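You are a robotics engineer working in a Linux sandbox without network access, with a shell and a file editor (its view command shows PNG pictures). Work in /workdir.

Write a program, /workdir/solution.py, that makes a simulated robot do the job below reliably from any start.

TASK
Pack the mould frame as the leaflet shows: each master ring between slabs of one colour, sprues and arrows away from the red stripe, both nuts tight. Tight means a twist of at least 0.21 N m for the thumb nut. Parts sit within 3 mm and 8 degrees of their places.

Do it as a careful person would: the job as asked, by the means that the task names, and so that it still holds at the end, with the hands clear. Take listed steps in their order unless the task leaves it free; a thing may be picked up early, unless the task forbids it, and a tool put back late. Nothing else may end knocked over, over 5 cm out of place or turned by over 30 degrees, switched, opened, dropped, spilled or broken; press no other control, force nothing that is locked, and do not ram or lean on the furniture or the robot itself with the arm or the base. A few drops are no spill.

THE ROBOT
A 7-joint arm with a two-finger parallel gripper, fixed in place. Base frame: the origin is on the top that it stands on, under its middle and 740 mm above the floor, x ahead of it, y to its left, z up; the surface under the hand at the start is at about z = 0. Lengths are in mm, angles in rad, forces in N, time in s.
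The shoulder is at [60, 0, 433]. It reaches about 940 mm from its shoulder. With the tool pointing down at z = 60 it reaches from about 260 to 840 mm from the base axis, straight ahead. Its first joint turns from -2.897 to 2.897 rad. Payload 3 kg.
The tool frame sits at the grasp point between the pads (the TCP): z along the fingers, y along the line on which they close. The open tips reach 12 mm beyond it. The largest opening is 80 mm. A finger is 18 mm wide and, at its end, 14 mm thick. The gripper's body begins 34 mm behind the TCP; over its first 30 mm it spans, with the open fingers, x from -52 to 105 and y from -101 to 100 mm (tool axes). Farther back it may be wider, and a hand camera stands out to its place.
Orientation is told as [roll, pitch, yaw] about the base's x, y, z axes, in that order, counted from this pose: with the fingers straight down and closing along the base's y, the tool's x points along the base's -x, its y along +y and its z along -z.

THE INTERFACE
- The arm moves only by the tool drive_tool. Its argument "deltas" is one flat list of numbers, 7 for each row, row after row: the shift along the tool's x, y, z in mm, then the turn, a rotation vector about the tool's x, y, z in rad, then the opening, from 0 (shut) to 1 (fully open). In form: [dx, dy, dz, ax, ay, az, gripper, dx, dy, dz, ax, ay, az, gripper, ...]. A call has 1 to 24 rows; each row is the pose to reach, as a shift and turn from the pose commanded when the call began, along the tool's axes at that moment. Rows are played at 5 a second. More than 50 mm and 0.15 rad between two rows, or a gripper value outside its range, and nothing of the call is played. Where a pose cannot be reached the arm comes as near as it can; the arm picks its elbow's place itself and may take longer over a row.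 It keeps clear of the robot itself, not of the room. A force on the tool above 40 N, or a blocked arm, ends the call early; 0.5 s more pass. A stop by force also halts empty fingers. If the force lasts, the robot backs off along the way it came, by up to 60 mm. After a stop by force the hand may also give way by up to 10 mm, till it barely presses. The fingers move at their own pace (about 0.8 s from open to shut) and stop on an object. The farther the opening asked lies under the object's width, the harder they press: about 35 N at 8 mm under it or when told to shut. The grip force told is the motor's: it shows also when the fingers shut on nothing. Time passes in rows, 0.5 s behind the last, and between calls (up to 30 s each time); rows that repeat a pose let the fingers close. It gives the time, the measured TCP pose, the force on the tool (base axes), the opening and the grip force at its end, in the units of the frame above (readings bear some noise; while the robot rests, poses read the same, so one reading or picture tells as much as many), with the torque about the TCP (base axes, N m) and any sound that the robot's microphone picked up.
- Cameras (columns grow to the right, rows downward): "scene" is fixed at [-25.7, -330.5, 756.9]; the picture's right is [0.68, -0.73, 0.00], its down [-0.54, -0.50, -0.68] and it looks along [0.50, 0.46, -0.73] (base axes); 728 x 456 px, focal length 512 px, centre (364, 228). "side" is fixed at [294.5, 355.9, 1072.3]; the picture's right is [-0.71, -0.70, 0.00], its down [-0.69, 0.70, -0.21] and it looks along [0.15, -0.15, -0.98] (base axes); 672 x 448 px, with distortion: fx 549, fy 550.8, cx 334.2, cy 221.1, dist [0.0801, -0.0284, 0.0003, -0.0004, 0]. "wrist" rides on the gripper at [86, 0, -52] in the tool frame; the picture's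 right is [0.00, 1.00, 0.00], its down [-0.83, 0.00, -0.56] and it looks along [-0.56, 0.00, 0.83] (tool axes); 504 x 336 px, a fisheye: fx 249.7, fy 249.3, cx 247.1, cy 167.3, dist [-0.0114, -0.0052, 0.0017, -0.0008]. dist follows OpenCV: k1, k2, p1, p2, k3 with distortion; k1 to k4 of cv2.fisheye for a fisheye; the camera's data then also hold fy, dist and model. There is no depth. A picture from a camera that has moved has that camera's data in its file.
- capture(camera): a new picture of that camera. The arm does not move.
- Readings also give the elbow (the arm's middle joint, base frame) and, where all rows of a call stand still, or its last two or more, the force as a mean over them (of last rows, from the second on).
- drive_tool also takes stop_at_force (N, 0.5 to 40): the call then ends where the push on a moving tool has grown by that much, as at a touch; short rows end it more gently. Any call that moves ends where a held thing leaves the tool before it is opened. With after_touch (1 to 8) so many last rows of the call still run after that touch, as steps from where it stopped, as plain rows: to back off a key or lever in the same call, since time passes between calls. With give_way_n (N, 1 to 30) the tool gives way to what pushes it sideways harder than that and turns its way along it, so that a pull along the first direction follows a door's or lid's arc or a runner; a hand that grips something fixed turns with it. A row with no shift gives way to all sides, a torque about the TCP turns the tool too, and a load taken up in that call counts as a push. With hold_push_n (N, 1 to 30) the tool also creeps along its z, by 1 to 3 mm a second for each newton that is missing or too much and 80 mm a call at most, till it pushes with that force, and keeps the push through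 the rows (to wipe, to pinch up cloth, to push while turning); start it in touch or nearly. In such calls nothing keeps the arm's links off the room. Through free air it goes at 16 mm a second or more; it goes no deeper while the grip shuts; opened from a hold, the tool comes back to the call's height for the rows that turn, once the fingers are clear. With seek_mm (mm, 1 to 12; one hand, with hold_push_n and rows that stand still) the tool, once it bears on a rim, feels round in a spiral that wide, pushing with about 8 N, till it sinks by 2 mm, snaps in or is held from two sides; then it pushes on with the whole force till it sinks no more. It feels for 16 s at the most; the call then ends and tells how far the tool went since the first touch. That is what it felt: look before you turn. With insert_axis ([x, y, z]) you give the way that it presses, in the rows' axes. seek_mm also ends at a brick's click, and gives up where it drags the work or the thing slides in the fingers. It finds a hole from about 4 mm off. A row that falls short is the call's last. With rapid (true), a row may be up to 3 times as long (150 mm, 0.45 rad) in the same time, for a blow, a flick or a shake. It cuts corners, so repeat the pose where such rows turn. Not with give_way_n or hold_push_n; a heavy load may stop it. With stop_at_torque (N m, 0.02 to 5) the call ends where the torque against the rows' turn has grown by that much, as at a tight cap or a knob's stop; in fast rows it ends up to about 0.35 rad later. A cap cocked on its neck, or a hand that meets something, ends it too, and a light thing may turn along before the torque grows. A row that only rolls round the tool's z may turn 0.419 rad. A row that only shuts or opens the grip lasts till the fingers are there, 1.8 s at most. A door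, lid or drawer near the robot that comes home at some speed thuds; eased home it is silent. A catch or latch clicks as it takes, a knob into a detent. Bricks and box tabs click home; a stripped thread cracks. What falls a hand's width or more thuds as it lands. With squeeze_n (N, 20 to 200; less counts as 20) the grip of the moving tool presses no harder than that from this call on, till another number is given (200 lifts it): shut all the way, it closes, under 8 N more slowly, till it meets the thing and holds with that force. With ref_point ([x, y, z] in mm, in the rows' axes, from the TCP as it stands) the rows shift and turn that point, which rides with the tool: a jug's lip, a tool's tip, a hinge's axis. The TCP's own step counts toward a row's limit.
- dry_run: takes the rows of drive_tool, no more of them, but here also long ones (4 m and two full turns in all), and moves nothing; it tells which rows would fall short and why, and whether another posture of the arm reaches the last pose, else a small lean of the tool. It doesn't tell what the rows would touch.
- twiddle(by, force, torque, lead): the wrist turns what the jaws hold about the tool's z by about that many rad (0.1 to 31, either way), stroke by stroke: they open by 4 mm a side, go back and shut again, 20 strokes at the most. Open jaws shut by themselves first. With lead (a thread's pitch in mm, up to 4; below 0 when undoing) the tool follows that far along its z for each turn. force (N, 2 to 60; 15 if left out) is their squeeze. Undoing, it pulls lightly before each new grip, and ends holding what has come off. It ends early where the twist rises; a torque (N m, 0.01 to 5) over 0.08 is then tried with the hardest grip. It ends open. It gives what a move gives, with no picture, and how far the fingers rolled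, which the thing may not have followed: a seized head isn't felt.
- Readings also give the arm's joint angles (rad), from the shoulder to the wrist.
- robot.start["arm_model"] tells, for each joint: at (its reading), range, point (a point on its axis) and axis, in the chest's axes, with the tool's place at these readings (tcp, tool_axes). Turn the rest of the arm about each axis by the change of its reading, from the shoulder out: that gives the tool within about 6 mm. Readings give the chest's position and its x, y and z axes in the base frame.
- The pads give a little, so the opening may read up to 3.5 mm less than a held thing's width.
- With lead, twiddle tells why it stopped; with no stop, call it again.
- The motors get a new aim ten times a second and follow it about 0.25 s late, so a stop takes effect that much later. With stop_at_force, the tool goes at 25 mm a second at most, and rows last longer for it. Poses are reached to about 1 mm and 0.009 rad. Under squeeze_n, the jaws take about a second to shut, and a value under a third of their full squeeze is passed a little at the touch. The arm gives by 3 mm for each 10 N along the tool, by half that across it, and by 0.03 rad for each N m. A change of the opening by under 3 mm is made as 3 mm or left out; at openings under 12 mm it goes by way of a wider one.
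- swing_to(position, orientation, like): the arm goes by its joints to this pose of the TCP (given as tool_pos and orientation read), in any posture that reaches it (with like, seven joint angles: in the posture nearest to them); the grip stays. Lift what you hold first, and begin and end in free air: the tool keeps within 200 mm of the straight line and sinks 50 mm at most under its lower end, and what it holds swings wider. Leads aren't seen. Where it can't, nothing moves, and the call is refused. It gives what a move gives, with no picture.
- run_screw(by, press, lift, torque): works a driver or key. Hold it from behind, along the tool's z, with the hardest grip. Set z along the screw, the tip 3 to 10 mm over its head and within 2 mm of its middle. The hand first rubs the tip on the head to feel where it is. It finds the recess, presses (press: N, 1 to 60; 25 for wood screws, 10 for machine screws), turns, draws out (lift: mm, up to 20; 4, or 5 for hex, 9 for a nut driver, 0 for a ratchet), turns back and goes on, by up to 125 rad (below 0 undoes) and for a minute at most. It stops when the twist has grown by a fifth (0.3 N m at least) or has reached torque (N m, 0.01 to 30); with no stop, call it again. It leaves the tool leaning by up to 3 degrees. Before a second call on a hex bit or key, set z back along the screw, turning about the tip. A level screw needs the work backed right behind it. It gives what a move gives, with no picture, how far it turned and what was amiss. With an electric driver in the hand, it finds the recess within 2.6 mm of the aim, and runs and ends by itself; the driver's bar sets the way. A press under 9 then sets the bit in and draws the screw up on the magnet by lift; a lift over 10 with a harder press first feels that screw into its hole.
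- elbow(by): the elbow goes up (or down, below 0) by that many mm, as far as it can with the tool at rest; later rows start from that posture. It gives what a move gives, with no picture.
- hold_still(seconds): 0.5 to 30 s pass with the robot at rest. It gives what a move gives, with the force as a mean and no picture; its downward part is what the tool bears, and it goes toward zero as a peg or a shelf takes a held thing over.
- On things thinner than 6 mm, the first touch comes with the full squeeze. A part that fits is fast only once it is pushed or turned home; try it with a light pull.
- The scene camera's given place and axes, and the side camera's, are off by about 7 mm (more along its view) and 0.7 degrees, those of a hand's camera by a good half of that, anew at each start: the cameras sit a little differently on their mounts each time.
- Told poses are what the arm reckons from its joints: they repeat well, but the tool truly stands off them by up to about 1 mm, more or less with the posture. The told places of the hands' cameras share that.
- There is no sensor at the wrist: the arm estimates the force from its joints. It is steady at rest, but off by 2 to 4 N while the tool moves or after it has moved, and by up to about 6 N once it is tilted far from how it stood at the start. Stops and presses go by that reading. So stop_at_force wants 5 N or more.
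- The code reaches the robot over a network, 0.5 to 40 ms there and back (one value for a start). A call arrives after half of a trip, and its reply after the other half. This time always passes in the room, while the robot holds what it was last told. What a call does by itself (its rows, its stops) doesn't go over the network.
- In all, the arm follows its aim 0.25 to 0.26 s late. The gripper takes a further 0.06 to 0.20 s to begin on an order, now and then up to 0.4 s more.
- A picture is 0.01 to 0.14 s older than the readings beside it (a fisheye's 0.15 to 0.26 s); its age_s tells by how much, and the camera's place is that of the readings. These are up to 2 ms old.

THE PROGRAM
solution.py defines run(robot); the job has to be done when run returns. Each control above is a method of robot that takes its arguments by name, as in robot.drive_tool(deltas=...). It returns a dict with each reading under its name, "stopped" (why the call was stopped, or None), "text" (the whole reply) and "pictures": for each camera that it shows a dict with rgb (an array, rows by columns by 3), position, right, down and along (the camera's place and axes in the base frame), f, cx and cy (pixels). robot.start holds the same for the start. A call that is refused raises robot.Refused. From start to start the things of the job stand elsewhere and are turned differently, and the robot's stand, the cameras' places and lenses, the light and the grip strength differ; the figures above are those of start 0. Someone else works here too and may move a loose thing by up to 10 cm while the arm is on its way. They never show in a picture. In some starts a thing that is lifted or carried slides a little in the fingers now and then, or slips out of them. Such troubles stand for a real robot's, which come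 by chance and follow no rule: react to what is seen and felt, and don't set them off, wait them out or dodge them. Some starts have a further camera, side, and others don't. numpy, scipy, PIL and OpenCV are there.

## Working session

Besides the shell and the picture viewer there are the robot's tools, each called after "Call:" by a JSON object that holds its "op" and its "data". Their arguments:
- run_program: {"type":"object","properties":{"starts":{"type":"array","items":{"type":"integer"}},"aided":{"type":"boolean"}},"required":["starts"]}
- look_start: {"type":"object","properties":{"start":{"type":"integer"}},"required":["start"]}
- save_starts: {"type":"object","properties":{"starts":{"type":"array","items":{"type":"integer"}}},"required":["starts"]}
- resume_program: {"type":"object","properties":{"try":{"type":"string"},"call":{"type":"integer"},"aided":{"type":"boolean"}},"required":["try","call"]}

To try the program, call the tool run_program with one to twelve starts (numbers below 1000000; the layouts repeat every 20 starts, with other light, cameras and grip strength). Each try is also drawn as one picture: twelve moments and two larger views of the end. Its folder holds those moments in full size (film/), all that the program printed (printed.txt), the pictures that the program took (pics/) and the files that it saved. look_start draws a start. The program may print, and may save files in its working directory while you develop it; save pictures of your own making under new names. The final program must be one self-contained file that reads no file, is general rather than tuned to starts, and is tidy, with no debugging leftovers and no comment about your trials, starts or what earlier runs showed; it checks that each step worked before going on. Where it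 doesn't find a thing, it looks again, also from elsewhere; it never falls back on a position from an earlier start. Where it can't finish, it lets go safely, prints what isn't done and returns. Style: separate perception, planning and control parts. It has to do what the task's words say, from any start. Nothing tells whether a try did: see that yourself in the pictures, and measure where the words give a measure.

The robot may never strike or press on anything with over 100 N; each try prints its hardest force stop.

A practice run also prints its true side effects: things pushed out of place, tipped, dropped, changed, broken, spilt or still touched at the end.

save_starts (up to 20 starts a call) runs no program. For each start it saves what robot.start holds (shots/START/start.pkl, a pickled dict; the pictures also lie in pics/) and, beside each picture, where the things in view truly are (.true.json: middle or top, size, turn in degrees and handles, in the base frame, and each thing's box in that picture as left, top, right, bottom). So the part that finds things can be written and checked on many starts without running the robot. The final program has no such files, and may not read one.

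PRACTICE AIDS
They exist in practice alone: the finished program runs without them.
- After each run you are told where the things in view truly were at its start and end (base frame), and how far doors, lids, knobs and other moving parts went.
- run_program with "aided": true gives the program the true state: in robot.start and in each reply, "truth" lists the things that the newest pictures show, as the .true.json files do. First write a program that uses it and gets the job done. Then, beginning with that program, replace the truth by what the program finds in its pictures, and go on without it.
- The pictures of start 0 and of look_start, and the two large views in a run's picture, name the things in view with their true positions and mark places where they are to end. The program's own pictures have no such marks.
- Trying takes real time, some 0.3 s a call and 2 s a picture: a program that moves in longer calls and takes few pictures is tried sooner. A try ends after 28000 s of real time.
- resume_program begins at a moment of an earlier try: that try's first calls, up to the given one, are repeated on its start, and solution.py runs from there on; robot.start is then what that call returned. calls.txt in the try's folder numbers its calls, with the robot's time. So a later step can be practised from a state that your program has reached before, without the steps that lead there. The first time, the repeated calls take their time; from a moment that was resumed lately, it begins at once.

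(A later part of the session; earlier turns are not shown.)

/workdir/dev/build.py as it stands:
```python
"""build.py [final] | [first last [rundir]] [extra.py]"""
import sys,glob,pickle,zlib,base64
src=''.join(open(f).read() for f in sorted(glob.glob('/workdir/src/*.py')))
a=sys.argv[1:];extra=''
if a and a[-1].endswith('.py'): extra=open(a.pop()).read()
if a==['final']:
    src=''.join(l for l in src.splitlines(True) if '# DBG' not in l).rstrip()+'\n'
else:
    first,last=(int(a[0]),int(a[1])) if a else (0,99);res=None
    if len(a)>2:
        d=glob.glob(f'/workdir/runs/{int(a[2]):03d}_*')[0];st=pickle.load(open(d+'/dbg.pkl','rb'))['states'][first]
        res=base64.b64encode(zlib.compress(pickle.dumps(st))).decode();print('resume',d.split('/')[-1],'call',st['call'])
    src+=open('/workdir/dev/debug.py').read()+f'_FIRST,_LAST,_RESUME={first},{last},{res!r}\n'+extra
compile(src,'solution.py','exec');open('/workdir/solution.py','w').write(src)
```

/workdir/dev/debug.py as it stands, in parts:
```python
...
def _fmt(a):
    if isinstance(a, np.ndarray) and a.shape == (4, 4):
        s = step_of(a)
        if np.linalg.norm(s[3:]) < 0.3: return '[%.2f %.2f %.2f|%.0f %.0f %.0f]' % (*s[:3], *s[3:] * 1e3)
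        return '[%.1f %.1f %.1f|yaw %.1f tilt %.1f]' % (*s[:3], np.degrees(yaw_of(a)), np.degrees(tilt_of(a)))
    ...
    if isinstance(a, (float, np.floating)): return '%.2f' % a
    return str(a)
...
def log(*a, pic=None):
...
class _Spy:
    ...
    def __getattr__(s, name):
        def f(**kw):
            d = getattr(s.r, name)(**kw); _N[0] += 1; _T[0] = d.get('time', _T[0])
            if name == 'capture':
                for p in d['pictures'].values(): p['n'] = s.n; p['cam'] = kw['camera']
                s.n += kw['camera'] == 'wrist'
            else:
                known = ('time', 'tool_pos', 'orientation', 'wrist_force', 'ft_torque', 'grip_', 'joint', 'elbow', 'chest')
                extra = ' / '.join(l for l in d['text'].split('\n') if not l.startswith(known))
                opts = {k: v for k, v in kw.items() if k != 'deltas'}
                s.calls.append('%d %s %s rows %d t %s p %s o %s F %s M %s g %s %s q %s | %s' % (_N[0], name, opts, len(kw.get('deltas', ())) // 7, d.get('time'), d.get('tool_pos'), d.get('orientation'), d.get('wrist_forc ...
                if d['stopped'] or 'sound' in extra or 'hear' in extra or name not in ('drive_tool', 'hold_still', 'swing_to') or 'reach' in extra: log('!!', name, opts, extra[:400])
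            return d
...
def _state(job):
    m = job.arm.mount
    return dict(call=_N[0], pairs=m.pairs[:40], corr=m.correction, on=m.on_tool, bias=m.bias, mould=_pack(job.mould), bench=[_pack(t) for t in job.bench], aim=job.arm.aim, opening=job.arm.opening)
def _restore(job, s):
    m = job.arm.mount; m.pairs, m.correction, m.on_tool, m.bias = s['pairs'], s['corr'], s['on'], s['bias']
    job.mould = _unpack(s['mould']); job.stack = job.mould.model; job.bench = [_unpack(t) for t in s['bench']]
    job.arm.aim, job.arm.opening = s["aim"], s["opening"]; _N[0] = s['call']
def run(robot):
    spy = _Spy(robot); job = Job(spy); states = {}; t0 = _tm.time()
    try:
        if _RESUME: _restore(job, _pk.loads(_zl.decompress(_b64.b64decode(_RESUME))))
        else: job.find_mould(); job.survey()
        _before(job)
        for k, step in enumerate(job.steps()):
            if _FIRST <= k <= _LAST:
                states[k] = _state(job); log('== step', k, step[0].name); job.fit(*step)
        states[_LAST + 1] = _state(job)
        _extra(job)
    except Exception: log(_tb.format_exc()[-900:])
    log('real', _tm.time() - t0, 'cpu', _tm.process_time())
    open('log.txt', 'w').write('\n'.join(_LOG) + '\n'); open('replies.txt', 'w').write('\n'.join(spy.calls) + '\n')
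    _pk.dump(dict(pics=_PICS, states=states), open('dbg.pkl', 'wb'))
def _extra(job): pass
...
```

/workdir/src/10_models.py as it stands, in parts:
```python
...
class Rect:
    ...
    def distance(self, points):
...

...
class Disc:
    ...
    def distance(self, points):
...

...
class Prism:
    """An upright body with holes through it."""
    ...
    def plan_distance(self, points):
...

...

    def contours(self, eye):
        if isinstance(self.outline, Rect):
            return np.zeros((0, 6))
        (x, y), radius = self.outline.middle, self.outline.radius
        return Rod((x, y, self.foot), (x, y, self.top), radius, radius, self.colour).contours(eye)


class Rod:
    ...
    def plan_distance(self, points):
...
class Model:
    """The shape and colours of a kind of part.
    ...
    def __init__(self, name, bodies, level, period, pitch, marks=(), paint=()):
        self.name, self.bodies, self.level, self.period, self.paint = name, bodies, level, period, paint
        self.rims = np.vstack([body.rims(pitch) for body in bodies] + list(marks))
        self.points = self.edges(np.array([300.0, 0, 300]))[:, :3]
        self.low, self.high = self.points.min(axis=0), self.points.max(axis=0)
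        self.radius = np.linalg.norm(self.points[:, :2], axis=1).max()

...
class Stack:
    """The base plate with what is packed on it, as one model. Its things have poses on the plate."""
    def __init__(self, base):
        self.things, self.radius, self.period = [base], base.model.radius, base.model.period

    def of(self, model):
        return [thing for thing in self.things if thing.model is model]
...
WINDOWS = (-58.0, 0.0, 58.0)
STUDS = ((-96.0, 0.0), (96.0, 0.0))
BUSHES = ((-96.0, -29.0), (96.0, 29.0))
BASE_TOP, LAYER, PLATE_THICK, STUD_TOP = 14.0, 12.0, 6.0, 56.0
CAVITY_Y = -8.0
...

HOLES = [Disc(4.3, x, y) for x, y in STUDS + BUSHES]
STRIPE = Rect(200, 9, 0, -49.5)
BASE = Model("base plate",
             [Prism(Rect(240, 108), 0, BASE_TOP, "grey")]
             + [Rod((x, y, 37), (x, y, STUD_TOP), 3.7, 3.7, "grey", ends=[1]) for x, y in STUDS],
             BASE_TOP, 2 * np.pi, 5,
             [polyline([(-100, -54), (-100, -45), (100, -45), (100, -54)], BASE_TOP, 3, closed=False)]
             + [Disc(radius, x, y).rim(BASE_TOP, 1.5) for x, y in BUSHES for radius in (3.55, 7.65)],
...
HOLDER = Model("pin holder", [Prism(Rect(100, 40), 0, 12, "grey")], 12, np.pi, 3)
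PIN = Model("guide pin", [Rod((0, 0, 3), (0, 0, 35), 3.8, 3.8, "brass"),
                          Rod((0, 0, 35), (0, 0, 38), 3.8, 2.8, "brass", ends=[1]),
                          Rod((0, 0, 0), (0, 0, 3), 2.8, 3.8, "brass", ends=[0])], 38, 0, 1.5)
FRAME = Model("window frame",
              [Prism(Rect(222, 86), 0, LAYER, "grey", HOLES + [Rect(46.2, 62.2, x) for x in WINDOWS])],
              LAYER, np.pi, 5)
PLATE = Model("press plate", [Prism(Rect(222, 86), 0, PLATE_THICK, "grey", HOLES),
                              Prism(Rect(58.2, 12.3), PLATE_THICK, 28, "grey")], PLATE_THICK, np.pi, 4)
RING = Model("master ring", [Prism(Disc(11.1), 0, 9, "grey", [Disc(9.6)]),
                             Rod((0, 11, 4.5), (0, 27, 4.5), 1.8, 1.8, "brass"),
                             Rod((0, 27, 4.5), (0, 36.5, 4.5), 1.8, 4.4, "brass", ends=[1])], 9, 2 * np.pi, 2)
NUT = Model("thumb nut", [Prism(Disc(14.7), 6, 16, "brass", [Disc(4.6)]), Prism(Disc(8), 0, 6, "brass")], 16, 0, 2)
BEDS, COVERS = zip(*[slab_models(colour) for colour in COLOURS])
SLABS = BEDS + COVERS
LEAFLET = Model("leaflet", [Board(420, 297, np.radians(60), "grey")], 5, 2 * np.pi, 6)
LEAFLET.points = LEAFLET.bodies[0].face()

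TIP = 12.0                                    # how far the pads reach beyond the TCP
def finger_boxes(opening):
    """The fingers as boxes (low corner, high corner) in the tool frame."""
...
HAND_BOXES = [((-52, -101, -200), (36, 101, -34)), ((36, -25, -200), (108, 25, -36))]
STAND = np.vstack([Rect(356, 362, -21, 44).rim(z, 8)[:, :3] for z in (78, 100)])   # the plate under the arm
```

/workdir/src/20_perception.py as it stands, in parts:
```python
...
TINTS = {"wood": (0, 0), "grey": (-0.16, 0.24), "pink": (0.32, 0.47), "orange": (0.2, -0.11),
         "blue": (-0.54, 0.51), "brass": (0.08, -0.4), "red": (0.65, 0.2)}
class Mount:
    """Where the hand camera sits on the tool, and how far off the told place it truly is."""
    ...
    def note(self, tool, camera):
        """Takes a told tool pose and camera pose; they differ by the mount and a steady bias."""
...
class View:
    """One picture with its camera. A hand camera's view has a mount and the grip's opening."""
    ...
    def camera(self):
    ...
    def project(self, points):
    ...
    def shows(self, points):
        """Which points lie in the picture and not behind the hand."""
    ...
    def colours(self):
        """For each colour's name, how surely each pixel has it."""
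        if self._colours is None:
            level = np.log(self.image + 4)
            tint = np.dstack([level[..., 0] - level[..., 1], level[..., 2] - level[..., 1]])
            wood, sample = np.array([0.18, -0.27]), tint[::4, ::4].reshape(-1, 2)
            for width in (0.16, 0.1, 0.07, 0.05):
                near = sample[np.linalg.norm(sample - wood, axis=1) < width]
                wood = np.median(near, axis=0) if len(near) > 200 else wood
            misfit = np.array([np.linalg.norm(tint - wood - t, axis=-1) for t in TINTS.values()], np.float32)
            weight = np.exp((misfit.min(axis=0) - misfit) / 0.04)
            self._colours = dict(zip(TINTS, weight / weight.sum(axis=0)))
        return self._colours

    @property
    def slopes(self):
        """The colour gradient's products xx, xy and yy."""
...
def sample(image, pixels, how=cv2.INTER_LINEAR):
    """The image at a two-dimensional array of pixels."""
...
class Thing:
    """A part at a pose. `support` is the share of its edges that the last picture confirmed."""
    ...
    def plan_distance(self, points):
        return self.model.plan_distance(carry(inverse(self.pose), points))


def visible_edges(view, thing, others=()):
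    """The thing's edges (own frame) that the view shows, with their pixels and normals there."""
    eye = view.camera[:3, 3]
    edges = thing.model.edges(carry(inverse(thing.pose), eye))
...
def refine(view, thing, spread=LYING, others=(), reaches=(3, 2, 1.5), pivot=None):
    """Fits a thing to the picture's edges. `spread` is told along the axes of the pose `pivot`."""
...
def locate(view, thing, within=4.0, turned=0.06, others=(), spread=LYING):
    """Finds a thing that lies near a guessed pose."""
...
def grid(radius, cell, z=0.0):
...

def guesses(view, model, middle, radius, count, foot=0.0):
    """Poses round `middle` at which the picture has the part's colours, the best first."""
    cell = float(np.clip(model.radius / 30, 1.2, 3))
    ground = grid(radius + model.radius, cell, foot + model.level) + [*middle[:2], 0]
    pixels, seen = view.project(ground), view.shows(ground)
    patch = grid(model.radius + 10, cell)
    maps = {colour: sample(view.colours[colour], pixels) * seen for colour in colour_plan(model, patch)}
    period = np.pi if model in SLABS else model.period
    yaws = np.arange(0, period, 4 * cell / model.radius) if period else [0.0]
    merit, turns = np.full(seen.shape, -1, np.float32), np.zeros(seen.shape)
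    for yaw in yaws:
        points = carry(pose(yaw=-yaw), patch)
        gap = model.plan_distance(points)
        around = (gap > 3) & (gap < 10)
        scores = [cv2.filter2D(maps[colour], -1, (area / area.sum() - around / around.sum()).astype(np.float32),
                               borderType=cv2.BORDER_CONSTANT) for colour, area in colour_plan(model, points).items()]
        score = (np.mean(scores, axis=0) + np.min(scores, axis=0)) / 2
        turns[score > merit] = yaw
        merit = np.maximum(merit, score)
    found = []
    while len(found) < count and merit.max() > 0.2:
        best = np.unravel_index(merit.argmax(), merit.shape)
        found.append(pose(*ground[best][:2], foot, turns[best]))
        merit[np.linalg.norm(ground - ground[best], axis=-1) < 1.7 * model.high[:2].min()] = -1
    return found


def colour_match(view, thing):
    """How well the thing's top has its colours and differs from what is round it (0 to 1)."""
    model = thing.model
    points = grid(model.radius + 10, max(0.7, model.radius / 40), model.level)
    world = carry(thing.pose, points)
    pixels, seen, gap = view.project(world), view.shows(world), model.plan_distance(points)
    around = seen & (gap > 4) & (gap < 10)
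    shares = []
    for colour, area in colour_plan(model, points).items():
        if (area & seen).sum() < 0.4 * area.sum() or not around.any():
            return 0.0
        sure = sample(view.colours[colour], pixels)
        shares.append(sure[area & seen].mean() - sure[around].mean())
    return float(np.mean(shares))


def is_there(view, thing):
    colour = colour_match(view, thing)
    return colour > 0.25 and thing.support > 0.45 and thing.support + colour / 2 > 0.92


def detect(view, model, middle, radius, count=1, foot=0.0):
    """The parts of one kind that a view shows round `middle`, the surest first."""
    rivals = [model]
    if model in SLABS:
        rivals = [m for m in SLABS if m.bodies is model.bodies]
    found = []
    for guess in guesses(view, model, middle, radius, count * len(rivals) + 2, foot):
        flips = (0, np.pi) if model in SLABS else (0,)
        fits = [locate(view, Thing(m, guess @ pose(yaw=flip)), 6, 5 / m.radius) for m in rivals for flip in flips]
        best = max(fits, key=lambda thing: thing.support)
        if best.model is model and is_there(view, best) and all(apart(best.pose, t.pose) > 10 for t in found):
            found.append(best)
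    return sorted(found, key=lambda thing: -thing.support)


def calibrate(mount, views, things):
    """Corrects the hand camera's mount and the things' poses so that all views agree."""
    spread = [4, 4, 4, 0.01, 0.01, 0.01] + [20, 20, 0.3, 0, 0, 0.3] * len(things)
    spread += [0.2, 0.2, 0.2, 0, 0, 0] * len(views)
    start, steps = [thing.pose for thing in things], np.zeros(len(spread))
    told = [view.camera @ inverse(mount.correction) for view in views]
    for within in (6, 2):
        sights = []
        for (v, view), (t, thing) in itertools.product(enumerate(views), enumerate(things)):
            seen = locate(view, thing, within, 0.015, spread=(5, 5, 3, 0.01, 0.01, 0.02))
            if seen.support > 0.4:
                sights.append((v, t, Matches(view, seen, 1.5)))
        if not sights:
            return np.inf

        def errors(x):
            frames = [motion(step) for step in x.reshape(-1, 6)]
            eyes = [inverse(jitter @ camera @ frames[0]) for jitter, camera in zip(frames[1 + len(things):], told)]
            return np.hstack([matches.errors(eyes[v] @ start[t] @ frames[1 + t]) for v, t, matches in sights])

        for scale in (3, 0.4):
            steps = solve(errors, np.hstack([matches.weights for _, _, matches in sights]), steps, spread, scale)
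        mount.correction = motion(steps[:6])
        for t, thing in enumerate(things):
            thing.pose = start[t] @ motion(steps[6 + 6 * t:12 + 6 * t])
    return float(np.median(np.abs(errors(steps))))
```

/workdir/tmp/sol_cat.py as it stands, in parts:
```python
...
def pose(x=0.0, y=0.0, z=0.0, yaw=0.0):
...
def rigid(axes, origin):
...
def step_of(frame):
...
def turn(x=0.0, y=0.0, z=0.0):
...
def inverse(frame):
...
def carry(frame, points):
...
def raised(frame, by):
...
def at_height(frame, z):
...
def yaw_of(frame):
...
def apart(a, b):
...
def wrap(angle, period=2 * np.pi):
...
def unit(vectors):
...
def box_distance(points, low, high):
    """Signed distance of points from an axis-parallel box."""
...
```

Call:
{"op": "resume_program", "data": {"try": "018_start0", "call": 528, "aided": true}}

```text
start 0: the program ran to its end; ended at 934 s after 35 calls; force stops 0; side effects: none; picture: runs/019_start0/film.png
truly, at the start (base frame, mm): guide pin middle [744.0, 278.0, 23.0], turned 43.0 degrees; guide pin middle [700.0, 237.0, 23.0], turned 43.0 degrees; window frame middle [235.0, 15.0, 6.0], turned -135.0 degrees; window frame middle [333.0, -85.0, 6.0], turned -129.0 degrees; pink rubber bed middle [508.0, 389.0, 6.0], turned -99.0 degrees; pink rubber cover middle [682.0, 325.0, 6.0], turned -137.0 degrees; master ring middle [441.0, 310.0, 5.0], turned 104.0 degrees; orange rubber bed middle [631.0, 390.0, 6.0], turned -138.0 degrees; orange rubber cover middle [749.0, 405.0, 6.0], turned -162.0 degrees; master ring middle [414.0, 234.0, 5.0], turned 135.0 degrees; blue rubber bed middle [539.0, 505.0, 6.0], turned -168.0 degrees; blue rubber cover middle [623.0, 258.0, 6.0], turned -133.0 degrees; master ring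 middle [364.0, 172.0, 5.0], turned 105.0 degrees; press plate middle [592.0, 69.0, 14.0], turned -133.0 degrees; thumb nut middle [482.0, -88.0, 8.0], turned 61.0 degrees; thumb nut middle [409.0, -151.0, 8.0], turned 82.0 degrees
truly, at the end (base frame, mm): guide pin middle [451.0, 64.0, 24.0], turned -120.0 degrees; window frame middle [498.0, 153.0, 32.0], turned 45.0 degrees; window frame middle [499.0, 152.0, 20.0], turned 45.0 degrees; press plate middle [498.0, 153.0, 52.0], turned 45.0 degrees; thumb nut middle [566.0, 220.0, 52.0], turned 26.0 degrees; thumb nut middle [430.0, 85.0, 58.0], turned -92.0 degrees; frame base plate middle [498.0, 153.0, 29.0], turned -135.0 degrees; mould frame leaflet middle [705.0, -55.0, 133.0], turned -135.0 degrees; pin block middle [722.0, 258.0, 7.0], turned -137.0 degrees; plain band pattern middle [156.0, -137.0, 25.0], turned -128.0 degrees; signet ring pattern middle [123.0, -105.0, 26.0], turned -128.0 degrees; drilled block middle [95.0, -165.0, 8.0], turned -135.0 degrees
```

```bash
cd /workdir && cat runs/019*/log.txt | cut -c 1-400
```

```text
471 888s fly [429.2 -150.7 85.0|yaw -0.0 tilt 180.0] 100.00 (-0.40 0.43 0.00 2.65 -0.07 0.06 -0.33)
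473 889s seen thumb nut [408.39 -150.79 0.00|0 0 0] 0.73 1.01 [0.0 0.0 16.0|yaw -0.0 tilt 180.0] #0
475 891s close [-0.31 -0.27 0.00|0 0 0] 0.58 #1
478 895s shut 29.20 [-0.12 0.22 -0.15|-1 -1 -1] 0.50 #2
482 906s -2 0.35 (1.50 2.40 1.60) (0.10 -0.23 0.10) (-0.29 0.58 0.27 2.53 -1.29 0.16 -2.39)
483 907s -4 -0.35 (0.90 2.00 2.40) (0.13 -0.10 0.21) (-0.28 0.59 0.27 2.52 -1.30 0.15 -2.38)
484 908s -6.30 1.95 (-1.30 0.70 10.60) (0.13 -0.06 0.20) (-0.28 0.59 0.26 2.52 -1.30 0.15 -2.38)
485 910s turned 0 True (-0.04 0.29 -1.65 -0.00 -0.00 2.62) (-1.90 1.20 6.10) (-0.18 -0.14 0.13) 28.80 (0.15 0.54 -0.04 2.63 -0.55 -0.04 -0.34)
486 912s turned 0 True (0.18 0.07 -1.15 -0.00 -0.00 -1.04) (0.30 2.10 5.20) (-0.20 0.08 0.10) 28.80 (0.34 0.55 0.04 2.62 0.73 -0.03 1.28)
489 917s back [-0.08 0.16 0.55|-4 2 -3] (-1.20 1.70 1.10) (-0.21 -0.22 -0.04) 37.80 (-0.28 0.60 0.26 2.52 -1.32 0.15 -2.36)
490 918s shut [-0.04 0.07 0.55|-4 2 -3] (-1.90 1.40 2.60) (-0.23 -0.21 -0.02) 28.80 21.46
491 920s !! drive_tool {'stop_at_torque': 0.2} stopped in row 3: the torque grew by the amount asked; the commanded pose is now the measured one
491 920s turned 1 False (-0.13 0.02 0.65 0.00 -0.00 0.74) (0.00 1.30 1.00) (-0.17 -0.14 0.18) 28.60 (-0.17 0.58 0.16 2.53 -1.21 0.09 -1.70)
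492 921s open [0.00 0.00 0.00|0 0 0] (-0.16 -0.13 0.16)
493 922s open - (-0.06 -0.27 0.16)
494 923s open + [-0.30 -0.33 0.30|-0 -0 -4] (-0.14 -0.01 0.05)
495 924s shut [-0.25 -0.14 0.30|-2 -0 -6] (-0.13 -0.03 0.08) 28.60
496 925s 0.07 [-0.25 -0.12 0.40|-2 0 -4] (-0.27 -0.06 0.11) 28.60
497 926s 0.14 [-0.26 -0.10 0.40|1 0 -4] (-0.26 -0.22 0.12) 28.60
498 927s 0.21 [-0.31 -0.17 0.40|1 2 -7] (-0.27 -0.26 -0.04) 28.60
499 929s 0.28 [-0.33 -0.15 0.40|0 2 -3] (-0.06 -0.26 0.05) 28.60
500 930s 0.35 [-0.34 -0.13 0.40|2 2 -3] (-0.12 -0.19 0.15) 28.60
501 930s 0.42 [-0.34 -0.10 0.40|4 4 -7] (-0.24 -0.09 0.05) 28.60
502 931s 0.49 [-0.35 -0.08 0.40|5 4 -5] (-0.10 -0.20 0.02) 28.60
503 932s 0.56 [-0.29 -0.13 0.40|3 -1 -9] (-0.29 -0.11 0.12) 28.60
504 934s real 94.43 cpu 2.28
```

```bash
cd /workdir && cp -r src tmp/src_proto && python3 - <<'EOF'
p='src/10_models.py';s=open(p).read()
# surface spots for colour checks
s=s.replace('''    def contours(self, eye):
        if isinstance(self.outline, Rect):''','''    def spots(self):
        """Points spread over the top face."""
        rim = self.outline.rim(self.top, 2)[:, :3]
        points = np.random.default_rng(0).uniform(rim.min(axis=0), rim.max(axis=0), (400, 3))
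        return points[self.plan_distance(points) < -0.3]

    def contours(self, eye):
        if isinstance(self.outline, Rect):''')
s=s.replace('''    def contours(self, eye):
        share = np''','''    def spots(self):
        return np.linspace(self.a, self.b, int(self.length) + 2)[1:-1]

    def contours(self, eye):
        share = np''')
s=s.replace('''    def contours(self, eye):
        return np.zeros((0, 6))

    def face(self):
        across, up = np.linspace(-0.5, 0.5, 50) * self.width, np.linspace(0, self.length, 30)
        return carry(self.lean, [(x, y, 0) for x in across for y in up])
''','''    def spots(self):
        return carry(self.lean, [(x, 6, 0) for x in np.linspace(-0.48, 0.48, 60) * self.width])

    def contours(self, eye):
        return np.zeros((0, 6))

    def face(self, margin):
        across, up = np.linspace(-1, 1, 50) * (self.width / 2 + margin), np.linspace(0, self.length + margin, 30)
        return carry(self.lean, [(x, y, margin) for x in across for y in up])
''')
s=s.replace('LEAFLET.bodies[0].face()','LEAFLET.bodies[0].face(4)').replace('np.radians(60), "grey")','np.radians(60), "paper")')
s=s.replace('''        self.name, self.bodies, self.level, self.period, self.paint = name, bodies, level, period, paint
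''','''        self.name, self.bodies, self.level, self.period = name, bodies, level, period
        self.marks, self.paint = marks, paint
''')
s=s.replace('''HOLES = [Disc''','''def squashed(slab, across, width):
    """A slab as it looks when a grip across it, or else along it, presses it to this width."""
    body = slab.bodies[0]
    size = 2 * body.outline.half
    strain = 1 - (width + 0.15) / size[0 if across else 1]
    scale = 1 + strain * np.array([-1, 0.3] if across else [0.3, -1])
    marks = [rows * [*scale, 1, 1, 1, 1] for rows in slab.marks]
    return Model(slab.name, [Prism(Rect(*size * scale), body.foot, body.top, body.colour)], LAYER, slab.period, 3, marks)


HOLES = [Disc''')
s=s.replace("Prism(Rect(58.2, 12.3), PLATE_THICK, 28","Prism(Rect(59, 13), PLATE_THICK, 28")
open(p,'w').write(s)

p='src/20_perception.py';s=open(p).read()
s=s.replace('''            self._colours = dict(zip(TINTS, weight / weight.sum(axis=0)))
''','''            self._colours = dict(zip(TINTS, weight / weight.sum(axis=0)))
            greyness = (tint - wood) @ TINTS["grey"] / np.dot(TINTS["grey"], TINTS["grey"])
            plain = self._colours["wood"] + self._colours["grey"]
            self._colours["paper"] = (plain * np.clip(4 * greyness - 0.5, 0, 1)).astype(np.float32)
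''')
a=s.index('def colour_match(');b=s.index('def calibrate(')
s=s[:a]+'''def colour_match(view, thing):
    """How well the thing has its colours and differs from what is round it (0 to 1)."""
    model = thing.model
    plan = grid(model.radius + 10, max(1.0, model.radius / 30), model.level).reshape(-1, 3)
    gap = model.plan_distance(plan)
    areas = {colour: [plan[shape.distance(plan) < -1]] for shape, colour in model.paint}
    for body in model.bodies:
        areas.setdefault(body.colour, []).append(body.spots())

    def share(colour, points, least):
        points = carry(thing.pose, points)
        seen = view.shows(points)
        return sample(view.colours[colour], view.project(points[seen])[None]).mean() if seen.mean() > least else 0.0

    around = plan[(gap > 4) & (gap < 10)]
    return np.mean([share(colour, np.vstack(spots), 0.4) - share(colour, around, 0) for colour, spots in areas.items()])


def is_there(view, thing):
    colour = colour_match(view, thing)
    return colour > 0.25 and thing.support > 0.4 and thing.support + colour / 2 > 0.88


def look_alikes(model):
    """The models, with their turns, that colours alone don't tell from this one."""
    if model in SLABS:
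        return [(slab, yaw) for slab in SLABS if slab.bodies is model.bodies for yaw in (0, np.pi)]
    return [(model, 0)]


def detect(view, model, middle, radius, count=1, known=()):
    """The parts that look like this kind round `middle`, but for known ones; the surest first."""
    found = []
    for guess in guesses(view, model, middle, radius, count + 2, known):
        fits = [locate(view, Thing(m, guess @ pose(yaw=yaw)), 6, 5 / m.radius) for m, yaw in look_alikes(model)]
        best = max(fits, key=lambda thing: thing.support)
        if is_there(view, best) and all(apart(best.pose, t.pose) > 10 for t in found):
            found.append(best)
    return sorted(found, key=lambda thing: -thing.support)


'''+s[b:]
s=s.replace("def guesses(view, model, middle, radius, count, foot=0.0):","def guesses(view, model, middle, radius, count, known=(), foot=0.0):")
s=s.replace('''    found = []
    while len(found) < count and''','''    for thing in known:
        merit[(thing.plan_distance(ground) < 3) | (np.linalg.norm(ground[..., :2] - thing.pose[:2, 3], axis=-1) < 20)] = -1
    merit[np.linalg.norm(ground[..., :2] - middle[:2], axis=-1) > radius] = -1
    found = []
    while len(found) < count and''')
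open(p,'w').write(s)
EOF
cat > src/30_planning.py <<'EOF'
# ======================================================================================
# Planning
# ======================================================================================

DOWN = turn(y=np.pi)                          # the tool's axes with the fingers straight down


class Reach:
    """Which tool poses the arm can take, and at which joint angles."""

    def __init__(self, start):
        model, chest = start["arm_model"], np.array(start["chest position"])
        self.points, self.axes = model["point"] + chest, unit(np.array(model["axis"]))
        self.angles = np.array(model["at"])
        self.tool = rigid(Rotation.from_matrix(np.transpose(model["tool_axes"])).as_matrix(), model["tcp"] + chest)
        self.shoulder, elbow, wrist = self.points[[1, 3, 5]]
        self.stretch = np.linalg.norm(elbow - self.shoulder) + np.linalg.norm(wrist - elbow)
        x, y, z = carry(inverse(self.tool), wrist)
        self.crank, self.hand = np.hypot(x, y), -z
        self.roll_middle, self.roll_half = -np.mean(model["range"][6]), np.ptp(model["range"][6]) / 2

    def radius(self, point):
        return np.linalg.norm(point[:2] - self.shoulder[:2])

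    def bearing(self, point):
        return np.arctan2(point[1] - self.shoulder[1], point[0] - self.shoulder[0])

    def roll(self, tool):
        """How far the last joint is from the middle of its range."""
        return wrap(yaw_of(tool) - self.bearing(carry(tool, (0, 0, -self.hand))) - self.roll_middle)

    def slack(self, tool):
        """The room that is left to the nearest limit; below 0 the pose is out of reach."""
        x, y, z = carry(inverse(tool), self.shoulder) + [0, 0, self.hand]
        span = np.hypot(np.hypot(x, y) - self.crank, z)
        off_column = self.radius(carry(tool, (0, 0, -self.hand))) - 225
        return min(self.stretch - 3 - span, span - 222, off_column, 100 * (self.roll_half - 0.12 - abs(self.roll(tool))))

    def tool_at(self, angles):
        frame = np.eye(4)
        turns = Rotation.from_rotvec(self.axes * (angles - self.angles)[:, None]).as_matrix()
        for axes, point in zip(turns, self.points):
            frame = frame @ rigid(axes, point - axes @ point)
        return frame @ self.tool

    def posture(self, tool, like=None):
        """The joint angles for a tool pose: near the given ones, else with the elbow upright."""
        if like is None:
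            like = np.array([self.bearing(tool[:, 3]), 0.7, 0, 2.0, 0, 0.4, -self.roll(tool) - self.roll_middle])
        angles, scale, twists = like.copy(), np.array([1, 1, 1, 300, 300, 300]), [2, 4]
        for _ in range(12):
            back = inverse(self.tool_at(angles))
            slopes = np.array([scale * step_of(back @ self.tool_at(angles + d)) * 1e3 for d in np.eye(7) / 1e3]).T
            gaps = np.r_[scale * step_of(back @ tool), 30 * (like - angles)[twists]]
            change = np.linalg.lstsq(np.vstack([slopes, 30 * np.eye(7)[twists]]), gaps, rcond=None)[0]
            angles += change * 0.4 / max(0.4, np.abs(change).max())
        return angles


def clearance(tool, opening, obstacles):
    """The least distance of the hand from the obstacles' points."""
    points = carry(inverse(tool), obstacles)
    points = points[np.abs(points[:, :2]).max(axis=1) < 140]
    return min(box_distance(points, *box).min(initial=30) for box in finger_boxes(opening) + HAND_BOXES)


def lowest(tool, boxes):
    corners = [corner for low, high in boxes for corner in itertools.product(*zip(low, high))]
    return carry(tool, corners)[:, 2].min()


class Grasp:
    """The tool's pose in a part's frame, with the width between the pads."""

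    def __init__(self, x, y, tips, yaw, lean, width, cost=0.0):
        height = tips + TIP * np.cos(lean) + 9 * abs(np.sin(lean))
        self.tool = pose(x, y, height, yaw) @ DOWN @ turn(y=lean)
        self.width, self.cost = width, cost + 12 * abs(lean)
        self.opening = min(80.0, width + 10)


ACROSS, ALONG, ALL_ROUND = (np.pi / 2, -np.pi / 2), (0, np.pi), np.radians(np.arange(0, 360, 15))


def fitting_grasps(model):
    """The grasps with which a part can be put in its place."""
    if model is PIN:
        return [Grasp(0, 0, 20, yaw, lean, 7.5) for yaw in ALL_ROUND for lean in np.radians(np.arange(-24, 25, 6))]
    if model is NUT:
        return [Grasp(0, 0, 4, yaw, 0, 29.5) for yaw in ALL_ROUND]
    if model is FRAME:
        return [Grasp(0, 0, 5.5, yaw, 0, 69.8) for yaw in ACROSS]
    if model is PLATE:
        return [Grasp(0, 0, 9, yaw, 0, 60) for yaw in ACROSS]
    if model is RING:
        return [Grasp(0, 0, 3.2, yaw + skew, 0, 22.2, 4 * abs(skew)) for yaw in ACROSS for skew in (-0.6, -0.3, 0, 0.3, 0.6)]
    return [Grasp(0, 0, 4.5, yaw, 0, 44.9) for yaw in ACROSS] + [Grasp(0, 0, 4.5, yaw, 0, 60.8, 2) for yaw in ALONG]


def fetching_grasps(model):
    """The grasps with which a part can be shifted to where it is easier to take."""
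    leans = np.radians(np.arange(-12, 37, 4))
    if model is FRAME:
        bars = [(0, y, 69.8, abs(y) / 3) for y in (-18, -9, 0, 9, 18)]
        bars += [(-29, 0, 11.8, 2), (29, 0, 11.8, 2), (-96, 0, 30, 6), (96, 0, 30, 6)]
        return [Grasp(x, y, 2.5, yaw, lean, width, cost) for x, y, width, cost in bars for yaw in ACROSS for lean in leans]
    if model in SLABS:
        holds = [(0, y, yaw, 44.9) for y in (-24, -12, 0, 12, 24) for yaw in ACROSS]
        holds += [(x, 0, yaw, 60.8) for x in (-17, -9, 0, 9, 17) for yaw in ALONG]
        return [Grasp(x, y, 2, yaw, lean, width, abs(x + y) / 6) for x, y, yaw, width in holds for lean in leans]
    return fitting_grasps(model)


def equal_poses(model, place):
    """The poses in which the part looks as it does in this one."""
    return [place @ pose(yaw=yaw) for yaw in np.arange(0, 2 * np.pi - 0.01, model.period or np.pi / 12)]


class Step:
    """A part and its seat on the base plate. It is lined up `hover` over the seat and let go `short` of it."""

    def __init__(self, model, seat, hover, short):
        self.model, self.seat, self.hover, self.short = model, seat, hover, short


def packing_steps():
    first, second, top = BASE_TOP, BASE_TOP + LAYER, BASE_TOP + 2 * LAYER
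    over_studs = STUD_TOP + 3
    return ([Step(PIN, pose(x, y, 5), 12, 0) for x, y in BUSHES]
            + [Step(FRAME, pose(z=first), over_studs - first, 0.5)]
            + [Step(bed, pose(x, 0, first), 15, 8.2) for bed, x in zip(BEDS, WINDOWS)]
            + [Step(RING, pose(x, CAVITY_Y, second - 4.5), 8, 2) for x in WINDOWS]
            + [Step(FRAME, pose(z=second), over_studs - second, 0.5)]
            + [Step(cover, pose(x, 0, second), 15, 8.2) for cover, x in zip(COVERS, WINDOWS)]
            + [Step(PLATE, pose(z=top), over_studs - top, 0.3)]
            + [Step(NUT, pose(x, y, top + PLATE_THICK), over_studs - top - PLATE_THICK, 7.6) for x, y in STUDS])


class Planner:
    def __init__(self, reach):
        self.reach = reach

    def cost(self, tool, opening, obstacles):
        """How awkward a tool pose is; infinite where it is out of reach or would collide."""
        slack = min(self.reach.slack(tool), self.reach.slack(raised(tool, 40)))
        if slack < 0 or lowest(tool, HAND_BOXES) < 6:
            return np.inf
        room = clearance(tool, opening, obstacles)
        return np.inf if room < 0.2 else 30 / (slack + 5) + 12 / (room + 1)

    def ranked(self, grasps, part, obstacles):
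        """The grasps that are possible, with their costs, the best first."""
        options = [(g.cost + self.cost(part.pose @ g.tool, g.opening, obstacles), g) for g in grasps]
        return sorted((option for option in options if option[0] < np.inf), key=lambda option: option[0])

    def grasp_to_fit(self, part, seat, obstacles):
        """The cost of the best grasp to bring a part to its seat, that grasp, and the part's pose there."""
        best = (np.inf, None, None)
        for taking, grasp in self.ranked(fitting_grasps(part.model), part, obstacles)[:10]:
            for place in equal_poses(part.model, seat):
                tool = place @ grasp.tool
                off_front = abs(wrap(yaw_of(tool) - yaw_of(seat) - np.pi / 2))
                rolled = abs(self.reach.roll(tool) - self.reach.roll(part.pose @ grasp.tool))
                cost = taking + off_front + rolled / 3
                if cost < best[0]:
                    cost += self.cost(raised(tool, 10), grasp.width + 6, obstacles) / 2
                    best = min(best, (cost, grasp, place), key=lambda option: option[0])
        return best

    def grasp_to_fetch(self, part, seat, obstacles, area):
        """A grasp, and a free pose within the bench's area from which the part can be fitted; or None."""
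        low = obstacles[obstacles[:, 2] < 60]
        grasps = [grasp for _, grasp in self.ranked(fetching_grasps(part.model), part, obstacles)[:12]]
        changes = itertools.product(grid(270, 18).reshape(-1, 3), (0, -0.8, 0.8, -1.6, 1.6))
        for shift, yaw in sorted(changes, key=lambda c: np.linalg.norm(c[0]) + 80 * abs(c[1])) if grasps else ():
            there = Thing(part.model, pose(*(part.pose[:3, 3] + shift)[:2], 0, yaw_of(part.pose) + yaw))
            within = cv2.pointPolygonTest(area, tuple(there.pose[:2, 3].tolist()), True) > 0
            if not (within and 290 < self.reach.radius(there.pose[:, 3]) < 740 and there.gap(low).min() > 12):
                continue
            fit = [grasp for grasp in grasps if self.cost(there.pose @ grasp.tool, grasp.opening, obstacles) < 4]
            if fit and self.ranked(fitting_grasps(part.model), there, obstacles):
                grasp = self.grasp_to_fit(there, seat, obstacles)[1]
                if grasp and self.cost(there.pose @ grasp.tool, grasp.opening, obstacles) < 3:
                    return fit[0], there.pose
        return None

    def viewpoint(self, target, height, obstacles, yaw, avoid=()):
        """A tool pose, near this yaw, from which the hand camera sees a point well."""
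        options = []
        for turned, slant, lift in itertools.product(ALL_ROUND - np.pi, (0.45, 0.3, 0.6, 0.1, 0.75, -0.1), (0, 50, 110)):
            ahead = (height + lift + 52 - target[2]) * np.tan(slant) - 86
            tool = pose(target[0], target[1], height + lift, yaw + turned) @ pose(-ahead) @ DOWN
            repeated = sum(abs(wrap(yaw_of(tool) - yaw_of(other))) < 0.9 for other in avoid)
            if self.reach.slack(tool) > 15:
                options.append((abs(turned) + 3 * abs(slant - 0.45) + lift / 40 + 5 * repeated, tool))
        for _, tool in sorted(options, key=lambda option: option[0]):
            if clearance(tool, 80, obstacles) > 12:
                return tool
        return None

    def between(self, a, b, share):
        """A pose on the way from a to b that keeps the last joint within its range."""
        spin = wrap(yaw_of(b) - yaw_of(a))
        wanted = self.reach.roll(b) - self.reach.roll(a) + self.reach.bearing(b[:, 3]) - self.reach.bearing(a[:, 3])
        spin += 2 * np.pi * np.round((wanted - spin) / (2 * np.pi)) * (abs(spin) > 0.2)
        lean = step_of(inverse(pose(yaw=spin) @ a) @ b)[3:]
        axes = (pose(yaw=share * spin) @ a @ turn(*share * lean))[:3, :3]
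        return rigid(axes, a[:3, 3] + share * (b[:3, 3] - a[:3, 3]))

    def swing(self, tool, angles, goal, obstacles):
        """Poses over the tool and over the goal between which the arm can go by its joints, and its last angles."""
        for height in range(100, 420, 40):
            ends = [at_height(end, max(end[2, 3], height)) for end in (tool, goal)]
            first, last = self.reach.posture(ends[0], angles), self.reach.posture(ends[1])
            way = [self.reach.tool_at(first + share * (last - first)) for share in np.linspace(0, 1, 25)[1:-1]]
            if all(lowest(p, finger_boxes(80) + HAND_BOXES) > 62 and clearance(p, 80, obstacles) > 12 for p in way):
                return ends[0], ends[1], last
        return None

    def safe_height(self, tool, load, obstacles):
        """The least height at which the tool, and a load in the tool's frame, pass over this place."""
        height = 75.0
        if load:
            carried = Thing(load.model, tool @ load.pose)
            standing = obstacles[len(STAND):]
            under = standing[carried.gap(standing) < 22, 2].max(initial=16 if load.model.radius < 60 else 42)
            height = under + 8 + tool[2, 3] - carried.points[:, 2].min()
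        while height < 330 and clearance(at_height(tool, height), 80, obstacles) < 8:
            height += 10
        return height

    def route(self, a, b, load, obstacles):
        """Waypoints from a to b that stay low but clear, and keep off the arm's column."""
        count = int(max(apart(a, b) / 30, abs(self.reach.roll(b) - self.reach.roll(a)) / 0.26)) + 1
        way = [self.between(a, b, k / count) for k in range(count + 1)]
        least = min(280.0, self.reach.radius(a[:, 3]), self.reach.radius(b[:, 3]))
        for tool in way:
            tool[:2, 3] += unit(tool[:2, 3] - self.reach.shoulder[:2]) * max(0, least - self.reach.radius(tool[:, 3]))
        heights = [a[2, 3]] + [self.safe_height(tool, load, obstacles) for tool in way[1:-1]] + [b[2, 3]]
        return [at_height(tool, max(heights[max(k - 1, 0):k + 2])) for k, tool in enumerate(way)] + [b]


EOF
cat > src/40_control.py <<'EOF'
# ======================================================================================
# Control
# ======================================================================================

PITCH = 1.25                                  # of the studs' thread
TIGHT = 0.21                                  # N m


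class Failure(Exception):
    """A step did not work."""


class Arm:
    """Moves the tool by absolute poses, and keeps track of the pose that is commanded."""

    def __init__(self, robot, planner):
        self.robot, self.planner, self.mount = robot, planner, Mount()
        self.read(robot.start)
        self.aim, self.opening = self.pose, self.width

    def read(self, reply):
        axes = Rotation.from_euler("xyz", reply["orientation"]).as_matrix() @ DOWN[:3, :3]
        self.pose, self.width = rigid(axes, reply["tool_pos"]), reply["grip_width"]
        self.force, self.torque = np.array(reply["wrist_force"]), np.array(reply["ft_torque"])
        self.angles = np.array(reply["joint angles"])

    def view_of(self, picture):
        view = View(picture, self.mount, self.width)
        self.mount.note(self.pose, view.told)
        return view

    def look(self):
        return self.view_of(self.robot.capture(camera="wrist")["pictures"]["wrist"])

    def play(self, poses, **options):
        """Drives through the poses, one for each row."""
        first = 0
        while first < len(poses):
            batch = poses[first:first + 24]
            steps = [step_of(inverse(self.aim) @ p) for p in batch]
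            count = max(1, len(list(itertools.takewhile(lambda step: np.linalg.norm(step[3:]) < 2.7, steps))))
            rows = [np.r_[step, np.clip(self.opening / 80, 0, 1)] for step in steps[:count]]
            reply = self.robot.drive_tool(deltas=np.ravel(rows).tolist(), **options)
            self.read(reply)
            if reply["stopped"] or "out of reach" in reply["text"]:
                self.aim = self.pose
                raise Failure(f"the arm did not get there ({reply['stopped'] or 'out of reach'})")
            self.aim, first = batch[count - 1], first + count

    def move(self, *waypoints, stride=40.0, settle=0, **options):
        """Goes through the waypoints by at most `stride` a row, then rests for `settle` rows."""
        poses, at = [], self.aim
        for goal in waypoints:
            swing = 8 * np.linalg.norm(step_of(inverse(at) @ self.planner.between(at, goal, 1 / 8))[3:])
            count = int(np.ceil(max(np.linalg.norm(goal[:3, 3] - at[:3, 3]) / stride, swing / 0.135) - 1e-6))
            poses += [self.planner.between(at, goal, (k + 1) / count) for k in range(count)]
            at = goal
        self.play(poses + [at] * settle, **options)

    def swing(self, goal, posture):
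        """Goes by the joints to a pose. Tells whether the arm found a way."""
        orientation = Rotation.from_matrix(goal[:3, :3] @ DOWN[:3, :3].T).as_euler("xyz")
        try:
            reply = self.robot.swing_to(position=goal[:3, 3].tolist(), orientation=orientation.tolist(), like=posture.tolist())
        except self.robot.Refused:
            log('swing refused', goal, posture)  # DBG
            return False
        self.read(reply)
        self.aim = self.pose if reply["stopped"] else goal
        if reply["stopped"]:
            raise Failure(f"the arm did not get there ({reply['stopped']})")
        return True

    def grip(self, opening):
        self.opening = opening
        self.play([self.aim] * 3)

    def come_down_to(self, goal, size):
        """Comes to rest at the goal from just above it, again if a load of this size is not true to it."""
        for allowed in (0.3, 0.35, 0.4, 0.5, np.inf):
            self.move(raised(goal, 4), goal, settle=2)
            error = step_of(inverse(goal) @ self.pose)
            if np.hypot(*error[:2]) + 0.5 * size * abs(error[5]) < allowed:
                break
            if size * abs(error[5]) > 0.25:
                self.play([raised(goal, 4) @ turn(z=0.03 + allowed / 50)])

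    def lag(self):
        """How far something holds the tool up over its commanded height."""
        return self.pose[2, 3] - self.aim[2, 3]

    def sink(self, goal):
        """Lowers the load to the goal, feeling round under a light push wherever it catches.

        Gives the height that is left.
        """
        for height in np.arange(0, self.aim[2, 3] - goal[2, 3] - 0.5, 2.0)[::-1]:
            level = raised(goal, height)
            self.play([level] * 2)
            for radius in (1.0, 1.6, 2.4):
                if self.lag() > 1:
                    log('caught', height, self.lag(), inverse(level) @ self.pose, self.force, self.torque)  # DBG
                    circle = [pose(radius * np.cos(a), radius * np.sin(a)) @ level for a in np.arange(10) * np.pi / 4]
                    self.play(circle + [level] * 3)
            if self.lag() > 2:
                break
        return self.pose[2, 3] - goal[2, 3]

    def roll(self, angle):
        count = int(np.ceil(abs(angle) / 0.38))
        self.play([self.aim @ turn(z=angle * (k + 1) / count) for k in range(count)])

    def spin_down(self, strokes, stroke):
        """Runs a held nut down its thread in long strokes. Ends open, rolled half of the way back."""
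        for k in range(strokes):
            if k:
                self.roll(-stroke / 2)
                self.opening = 0.0
                self.play([self.aim])
            self.roll(stroke)
            log('stroke', self.lag(), self.force, self.torque, self.width, self.angles)  # DBG
            self.opening = 38.0
            self.play([self.aim])
            self.play([raised(self.aim, -PITCH * stroke / (2 * np.pi) * bool(k))])
            self.roll(-stroke / 2)

    def tighten(self, most):
        """Twiddles a nut on by at most this angle. Tells whether it came to a stop."""
        reply = self.robot.twiddle(by=most, lead=PITCH, force=20, torque=1.6 * TIGHT)
        self.read(reply)
        self.aim, self.opening = self.pose, self.width
        return reply["fingers rolled"] < most - 0.05

    def twist(self):
        """Twists a nut with the full grip and gives the torque that it bore, less that of the free hand."""
        def readings(count, angle):
            torques = []
            for _ in range(count):
                self.play([self.aim @ turn(z=angle)] * 2)
                torques.append(self.torque[2])
                log('twist', inverse(self.aim) @ self.pose, self.torque[2], self.width)  # DBG
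            return torques

        self.roll(-np.pi / 3)
        free = readings(5, np.pi / 30)
        self.grip(0.0)
        loaded = readings(5, 0.05)
        self.grip(42.0)
        return np.mean(sorted(loaded)[-3:]) - np.mean(free)


EOF
cat > src/50_job.py <<'EOF'
# ======================================================================================
# The job
# ======================================================================================

STOCK = {LEAFLET: 1, PLATE: 1, FRAME: 2, HOLDER: 1, **{slab: 1 for slab in SLABS}, NUT: 2, RING: 3}
STEADY = (0.6, 0.6, 0.6, 0.003, 0.003, 0.004)  # how far the mould may seem off its known pose


class Job:
    def __init__(self, robot):
        self.robot = robot
        self.reach = Reach(robot.start)
        self.planner = Planner(self.reach)
        self.arm = Arm(robot, self.planner)
        self.stack = Stack(Thing(BASE, np.eye(4)))
        self.mould = None                     # the stack at its pose
        self.bench = []                       # the things round it
        self.places = []                      # where things have lain: these points are on the bench
        self.load = None                      # the part in the hand, with its pose in the tool frame
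        self.source = None                    # that part as it lay

    # ---------------------------------------------------------------------------- moving

    def obstacles(self, but=None):
        things = [thing for thing in [self.mould, *self.bench] if thing and thing is not but]
        return np.vstack([STAND] + [thing.points for thing in things])

    def travel(self, goal):
        self.arm.move(*self.planner.route(self.arm.aim, goal, self.load, self.obstacles()), settle=3)

    def fly(self, goal):
        """Takes the empty hand to a pose, by the joints where it can, so that the elbow stays upright."""
        arm = self.arm
        plan = self.planner.swing(arm.aim, arm.angles, goal, self.obstacles())
        if plan:
            arm.move(plan[0])
            arm.swing(*plan[1:])
        arm.opening = 80.0
        self.travel(goal)

    def look_at(self, target, height, yaw=None, avoid=()):
        yaw = yaw_of(self.arm.aim) if yaw is None else yaw
        tool = self.planner.viewpoint(target, height, self.obstacles(), yaw, avoid)
        if tool is None:
            raise Failure("there is no pose from which to see that place")
        self.fly(tool)
        return self.arm.look()

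    # --------------------------------------------------------------------------- finding

    def overviews(self):
        """Views of the whole bench: those of the start, then new ones from high above."""
        pictures = self.robot.start["pictures"]
        yield self.arm.view_of(pictures["wrist"])
        yield from (View(picture) for name, picture in pictures.items() if name != "wrist")
        for bearing in (0, 0.8, -0.8, 1.6, -1.6):
            self.fly(pose(*self.reach.shoulder[:2], 330, bearing) @ pose(450) @ DOWN)
            yield self.arm.look()
            yield View(self.robot.capture(camera="scene")["pictures"]["scene"])

    def find_mould(self):
        for overview in self.overviews():
            for rough in detect(overview, BASE, self.reach.shoulder, 750):
                self.arm.move(at_height(self.arm.aim, max(self.arm.aim[2, 3], 300)))
                view = self.look_at(carry(rough.pose, (0, 70, 0)), 290, yaw_of(rough.pose) + np.pi / 2)
                for base in detect(view, BASE, rough.pose[:, 3], 100):
                    self.mould = Thing(self.stack, base.pose)
                    self.take_stock(view, [LEAFLET, PLATE, FRAME])
                    return
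        raise Failure("the base plate is nowhere to be seen")

    def calibrate(self):
        """Finds the hand camera's true mount and the base plate's exact pose from views all round."""
        views = []
        for yaw, height, y in ((0, 200, 0), (0, 90, 0), (-1, 110, 0), (1.2, 110, 0), (2.1, 100, -10), (np.pi, 90, -25)):
            tool = self.mould.pose @ pose(0, y, height, np.pi / 2 + yaw) @ DOWN
            if self.reach.slack(tool) > 5 and clearance(tool, 80, self.obstacles()) > 12:
                self.fly(tool)
                views.append(self.arm.look())
        base = Thing(BASE, self.mould.pose)
        misfit = calibrate(self.arm.mount, views, [base])
        log('calib', len(views), misfit, self.arm.mount.correction, base.pose, pic=(views[1], [base]))  # DBG
        if misfit > 0.6:
            raise Failure("the views of the base plate do not agree")
        self.mould.pose = base.pose

    def on_bench(self, model):
        return [thing for thing in self.bench if thing.model is model]

    def missing(self, model):
        return STOCK.get(model, 0) - len(self.on_bench(model)) - len(self.stack.of(model))

    def take_stock(self, view, models=tuple(STOCK)):
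        """Notes the parts in a view that are not known yet."""
        eye = view.camera[:3, 3]
        middle = eye[:2] - 0.45 * eye[2] * view.tool[:2, 0]
        for model in models:
            if self.missing(model) > 0:
                for thing in detect(view, model, middle, 1.1 * eye[2], self.missing(model), [self.mould, *self.bench]):
                    free = all(other.gap(thing.points).min() > -4 for other in [self.mould, *self.bench] if other.model is not LEAFLET)
                    if free and (self.missing(thing.model) > 0 or thing.model in SLABS):
                        self.bench.append(thing)
                        self.places.append(thing.pose[:2, 3])
                        self.bench += [Thing(PIN, thing.pose @ pose(x, 0, 4)) for x in (-30, 30) if model is HOLDER]
                        log('stock', thing.model.name, thing.pose, thing.support, colour_match(view, thing))  # DBG
        log('survey', pic=(view, self.bench or [self.mould]))  # DBG

    def survey(self, models, rounds=((180, 0), (130, np.pi), (150, np.pi / 2))):
        """Looks over the bench round the mould, from other sides in each round, till no such part is missing."""
        for height, turned in rounds:
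            for x, y in ((-240, 70), (-240, -130), (0, -140), (240, -90), (240, 110), (0, 130)):
                if any(self.missing(model) > 0 for model in models):
                    yaw = yaw_of(self.mould.pose) + np.pi / 2 + turned
                    self.take_stock(self.look_at(carry(self.mould.pose, (x, y, 0)), height, yaw))

    def confirm(self, view, part, within):
        """Updates a part's pose from a near view. Tells whether it is still there."""
        others = [thing for thing in [self.mould, *self.bench] if thing is not part]
        if part.model is PIN or within < 5:
            found = [locate(view, part, min(within, 4), 0.04, others)]
            log('confirm', part.model.name, inverse(part.pose) @ found[0].pose, found[0].support, colour_match(view, found[0]), pic=(view, found))  # DBG
            found = [thing for thing in found if thing.support > 0.3 and colour_match(view, thing) > 0.2]
        else:
            found = detect(view, part.model, part.pose[:, 3], within, 1, others)
            log('confirm', part.model.name, [(t.model.name, _fmt(inverse(part.pose) @ t.pose), _fmt(t.support), _fmt(colour_match(view, t))) for t in found], pic=(view, found or [part]))  # DBG
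        if found and found[0].model is part.model:
            part.pose = found[0].pose
            return True
        self.bench = [thing for thing in self.bench if thing is not part] + found[:1]
        return False

    def find(self, model, seat):
        """A part of this kind on the bench, just seen from near."""
        for _ in range(5):
            if not self.on_bench(model):
                self.survey([model])
            plans = [(self.planner.grasp_to_fit(t, seat, self.obstacles(t)), t) for t in self.on_bench(model)]
            if not plans:
                break
            (_, grasp, _), part = min(plans, key=lambda plan: plan[0][0])
            view = self.look_at(part.pose[:3, 3], 90, yaw_of(part.pose @ grasp.tool) if grasp else None)
            if self.confirm(view, part, 40):
                return part
            self.take_stock(self.look_at(part.pose[:3, 3], 160))
        raise Failure(f"no {model.name} is to be found")

    # -------------------------------------------------------------------------- handling

    def take(self, part, grasp):
        """Picks a part up."""
        arm, tool = self.arm, part.pose @ grasp.tool
        arm.opening = grasp.opening
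        self.travel(at_height(tool, max(tool[2, 3] + 25, min(arm.aim[2, 3], 90))))
        arm.move(raised(tool, 25), stride=5, settle=3, stop_at_force=12)
        if not self.confirm(arm.look(), part, 2.5):
            raise Failure(f"the {part.model.name} is gone from its place")
        tool = part.pose @ grasp.tool
        arm.move(raised(tool, 20), tool, stride=5, settle=2, stop_at_force=10)
        arm.grip(0.0)
        if abs(arm.width - grasp.width + 1) > 3.5:
            raise Failure(f"the fingers missed the {part.model.name}")
        view = arm.look()
        model = part.model
        if model in SLABS:
            model = squashed(model, abs(grasp.tool[0, 1]) > 0.7, arm.width)
        seen = refine(view, Thing(model, part.pose), (0.6, 1, 0.2, 0.003, 0.003, 0.02), self.on_bench(HOLDER), pivot=view.tool)
        log('shut', arm.width, inverse(view.tool) @ seen.pose @ grasp.tool, seen.support, pic=(view, [seen]))  # DBG
        self.load, self.source = Thing(model, inverse(view.tool) @ seen.pose), part
        self.bench.remove(part)
        arm.move(raised(tool, 20), stride=10)

    def let_go(self):
        arm = self.arm
        arm.grip(min(80.0, arm.width + 8))
        self.load = None

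    def put_down(self, place):
        """Sets the load down on the bench."""
        arm, tool = self.arm, place @ inverse(self.load.pose)
        self.travel(raised(tool, 20))
        arm.move(raised(tool, 0.3), stride=4, stop_at_force=12)
        self.let_go()
        self.bench.append(Thing(self.source.model, place))
        arm.move(raised(arm.aim, 30), stride=15)

    def line_up(self, step, place):
        """Brings the load over its place on the base plate. Gives the tool's pose with the load at that place."""
        arm, load = self.arm, self.load
        self.travel(raised(self.mould.pose @ place, step.hover + 3) @ inverse(load.pose))
        for _ in range(3):
            view = arm.look()
            part = Thing(load.model, view.tool @ load.pose)
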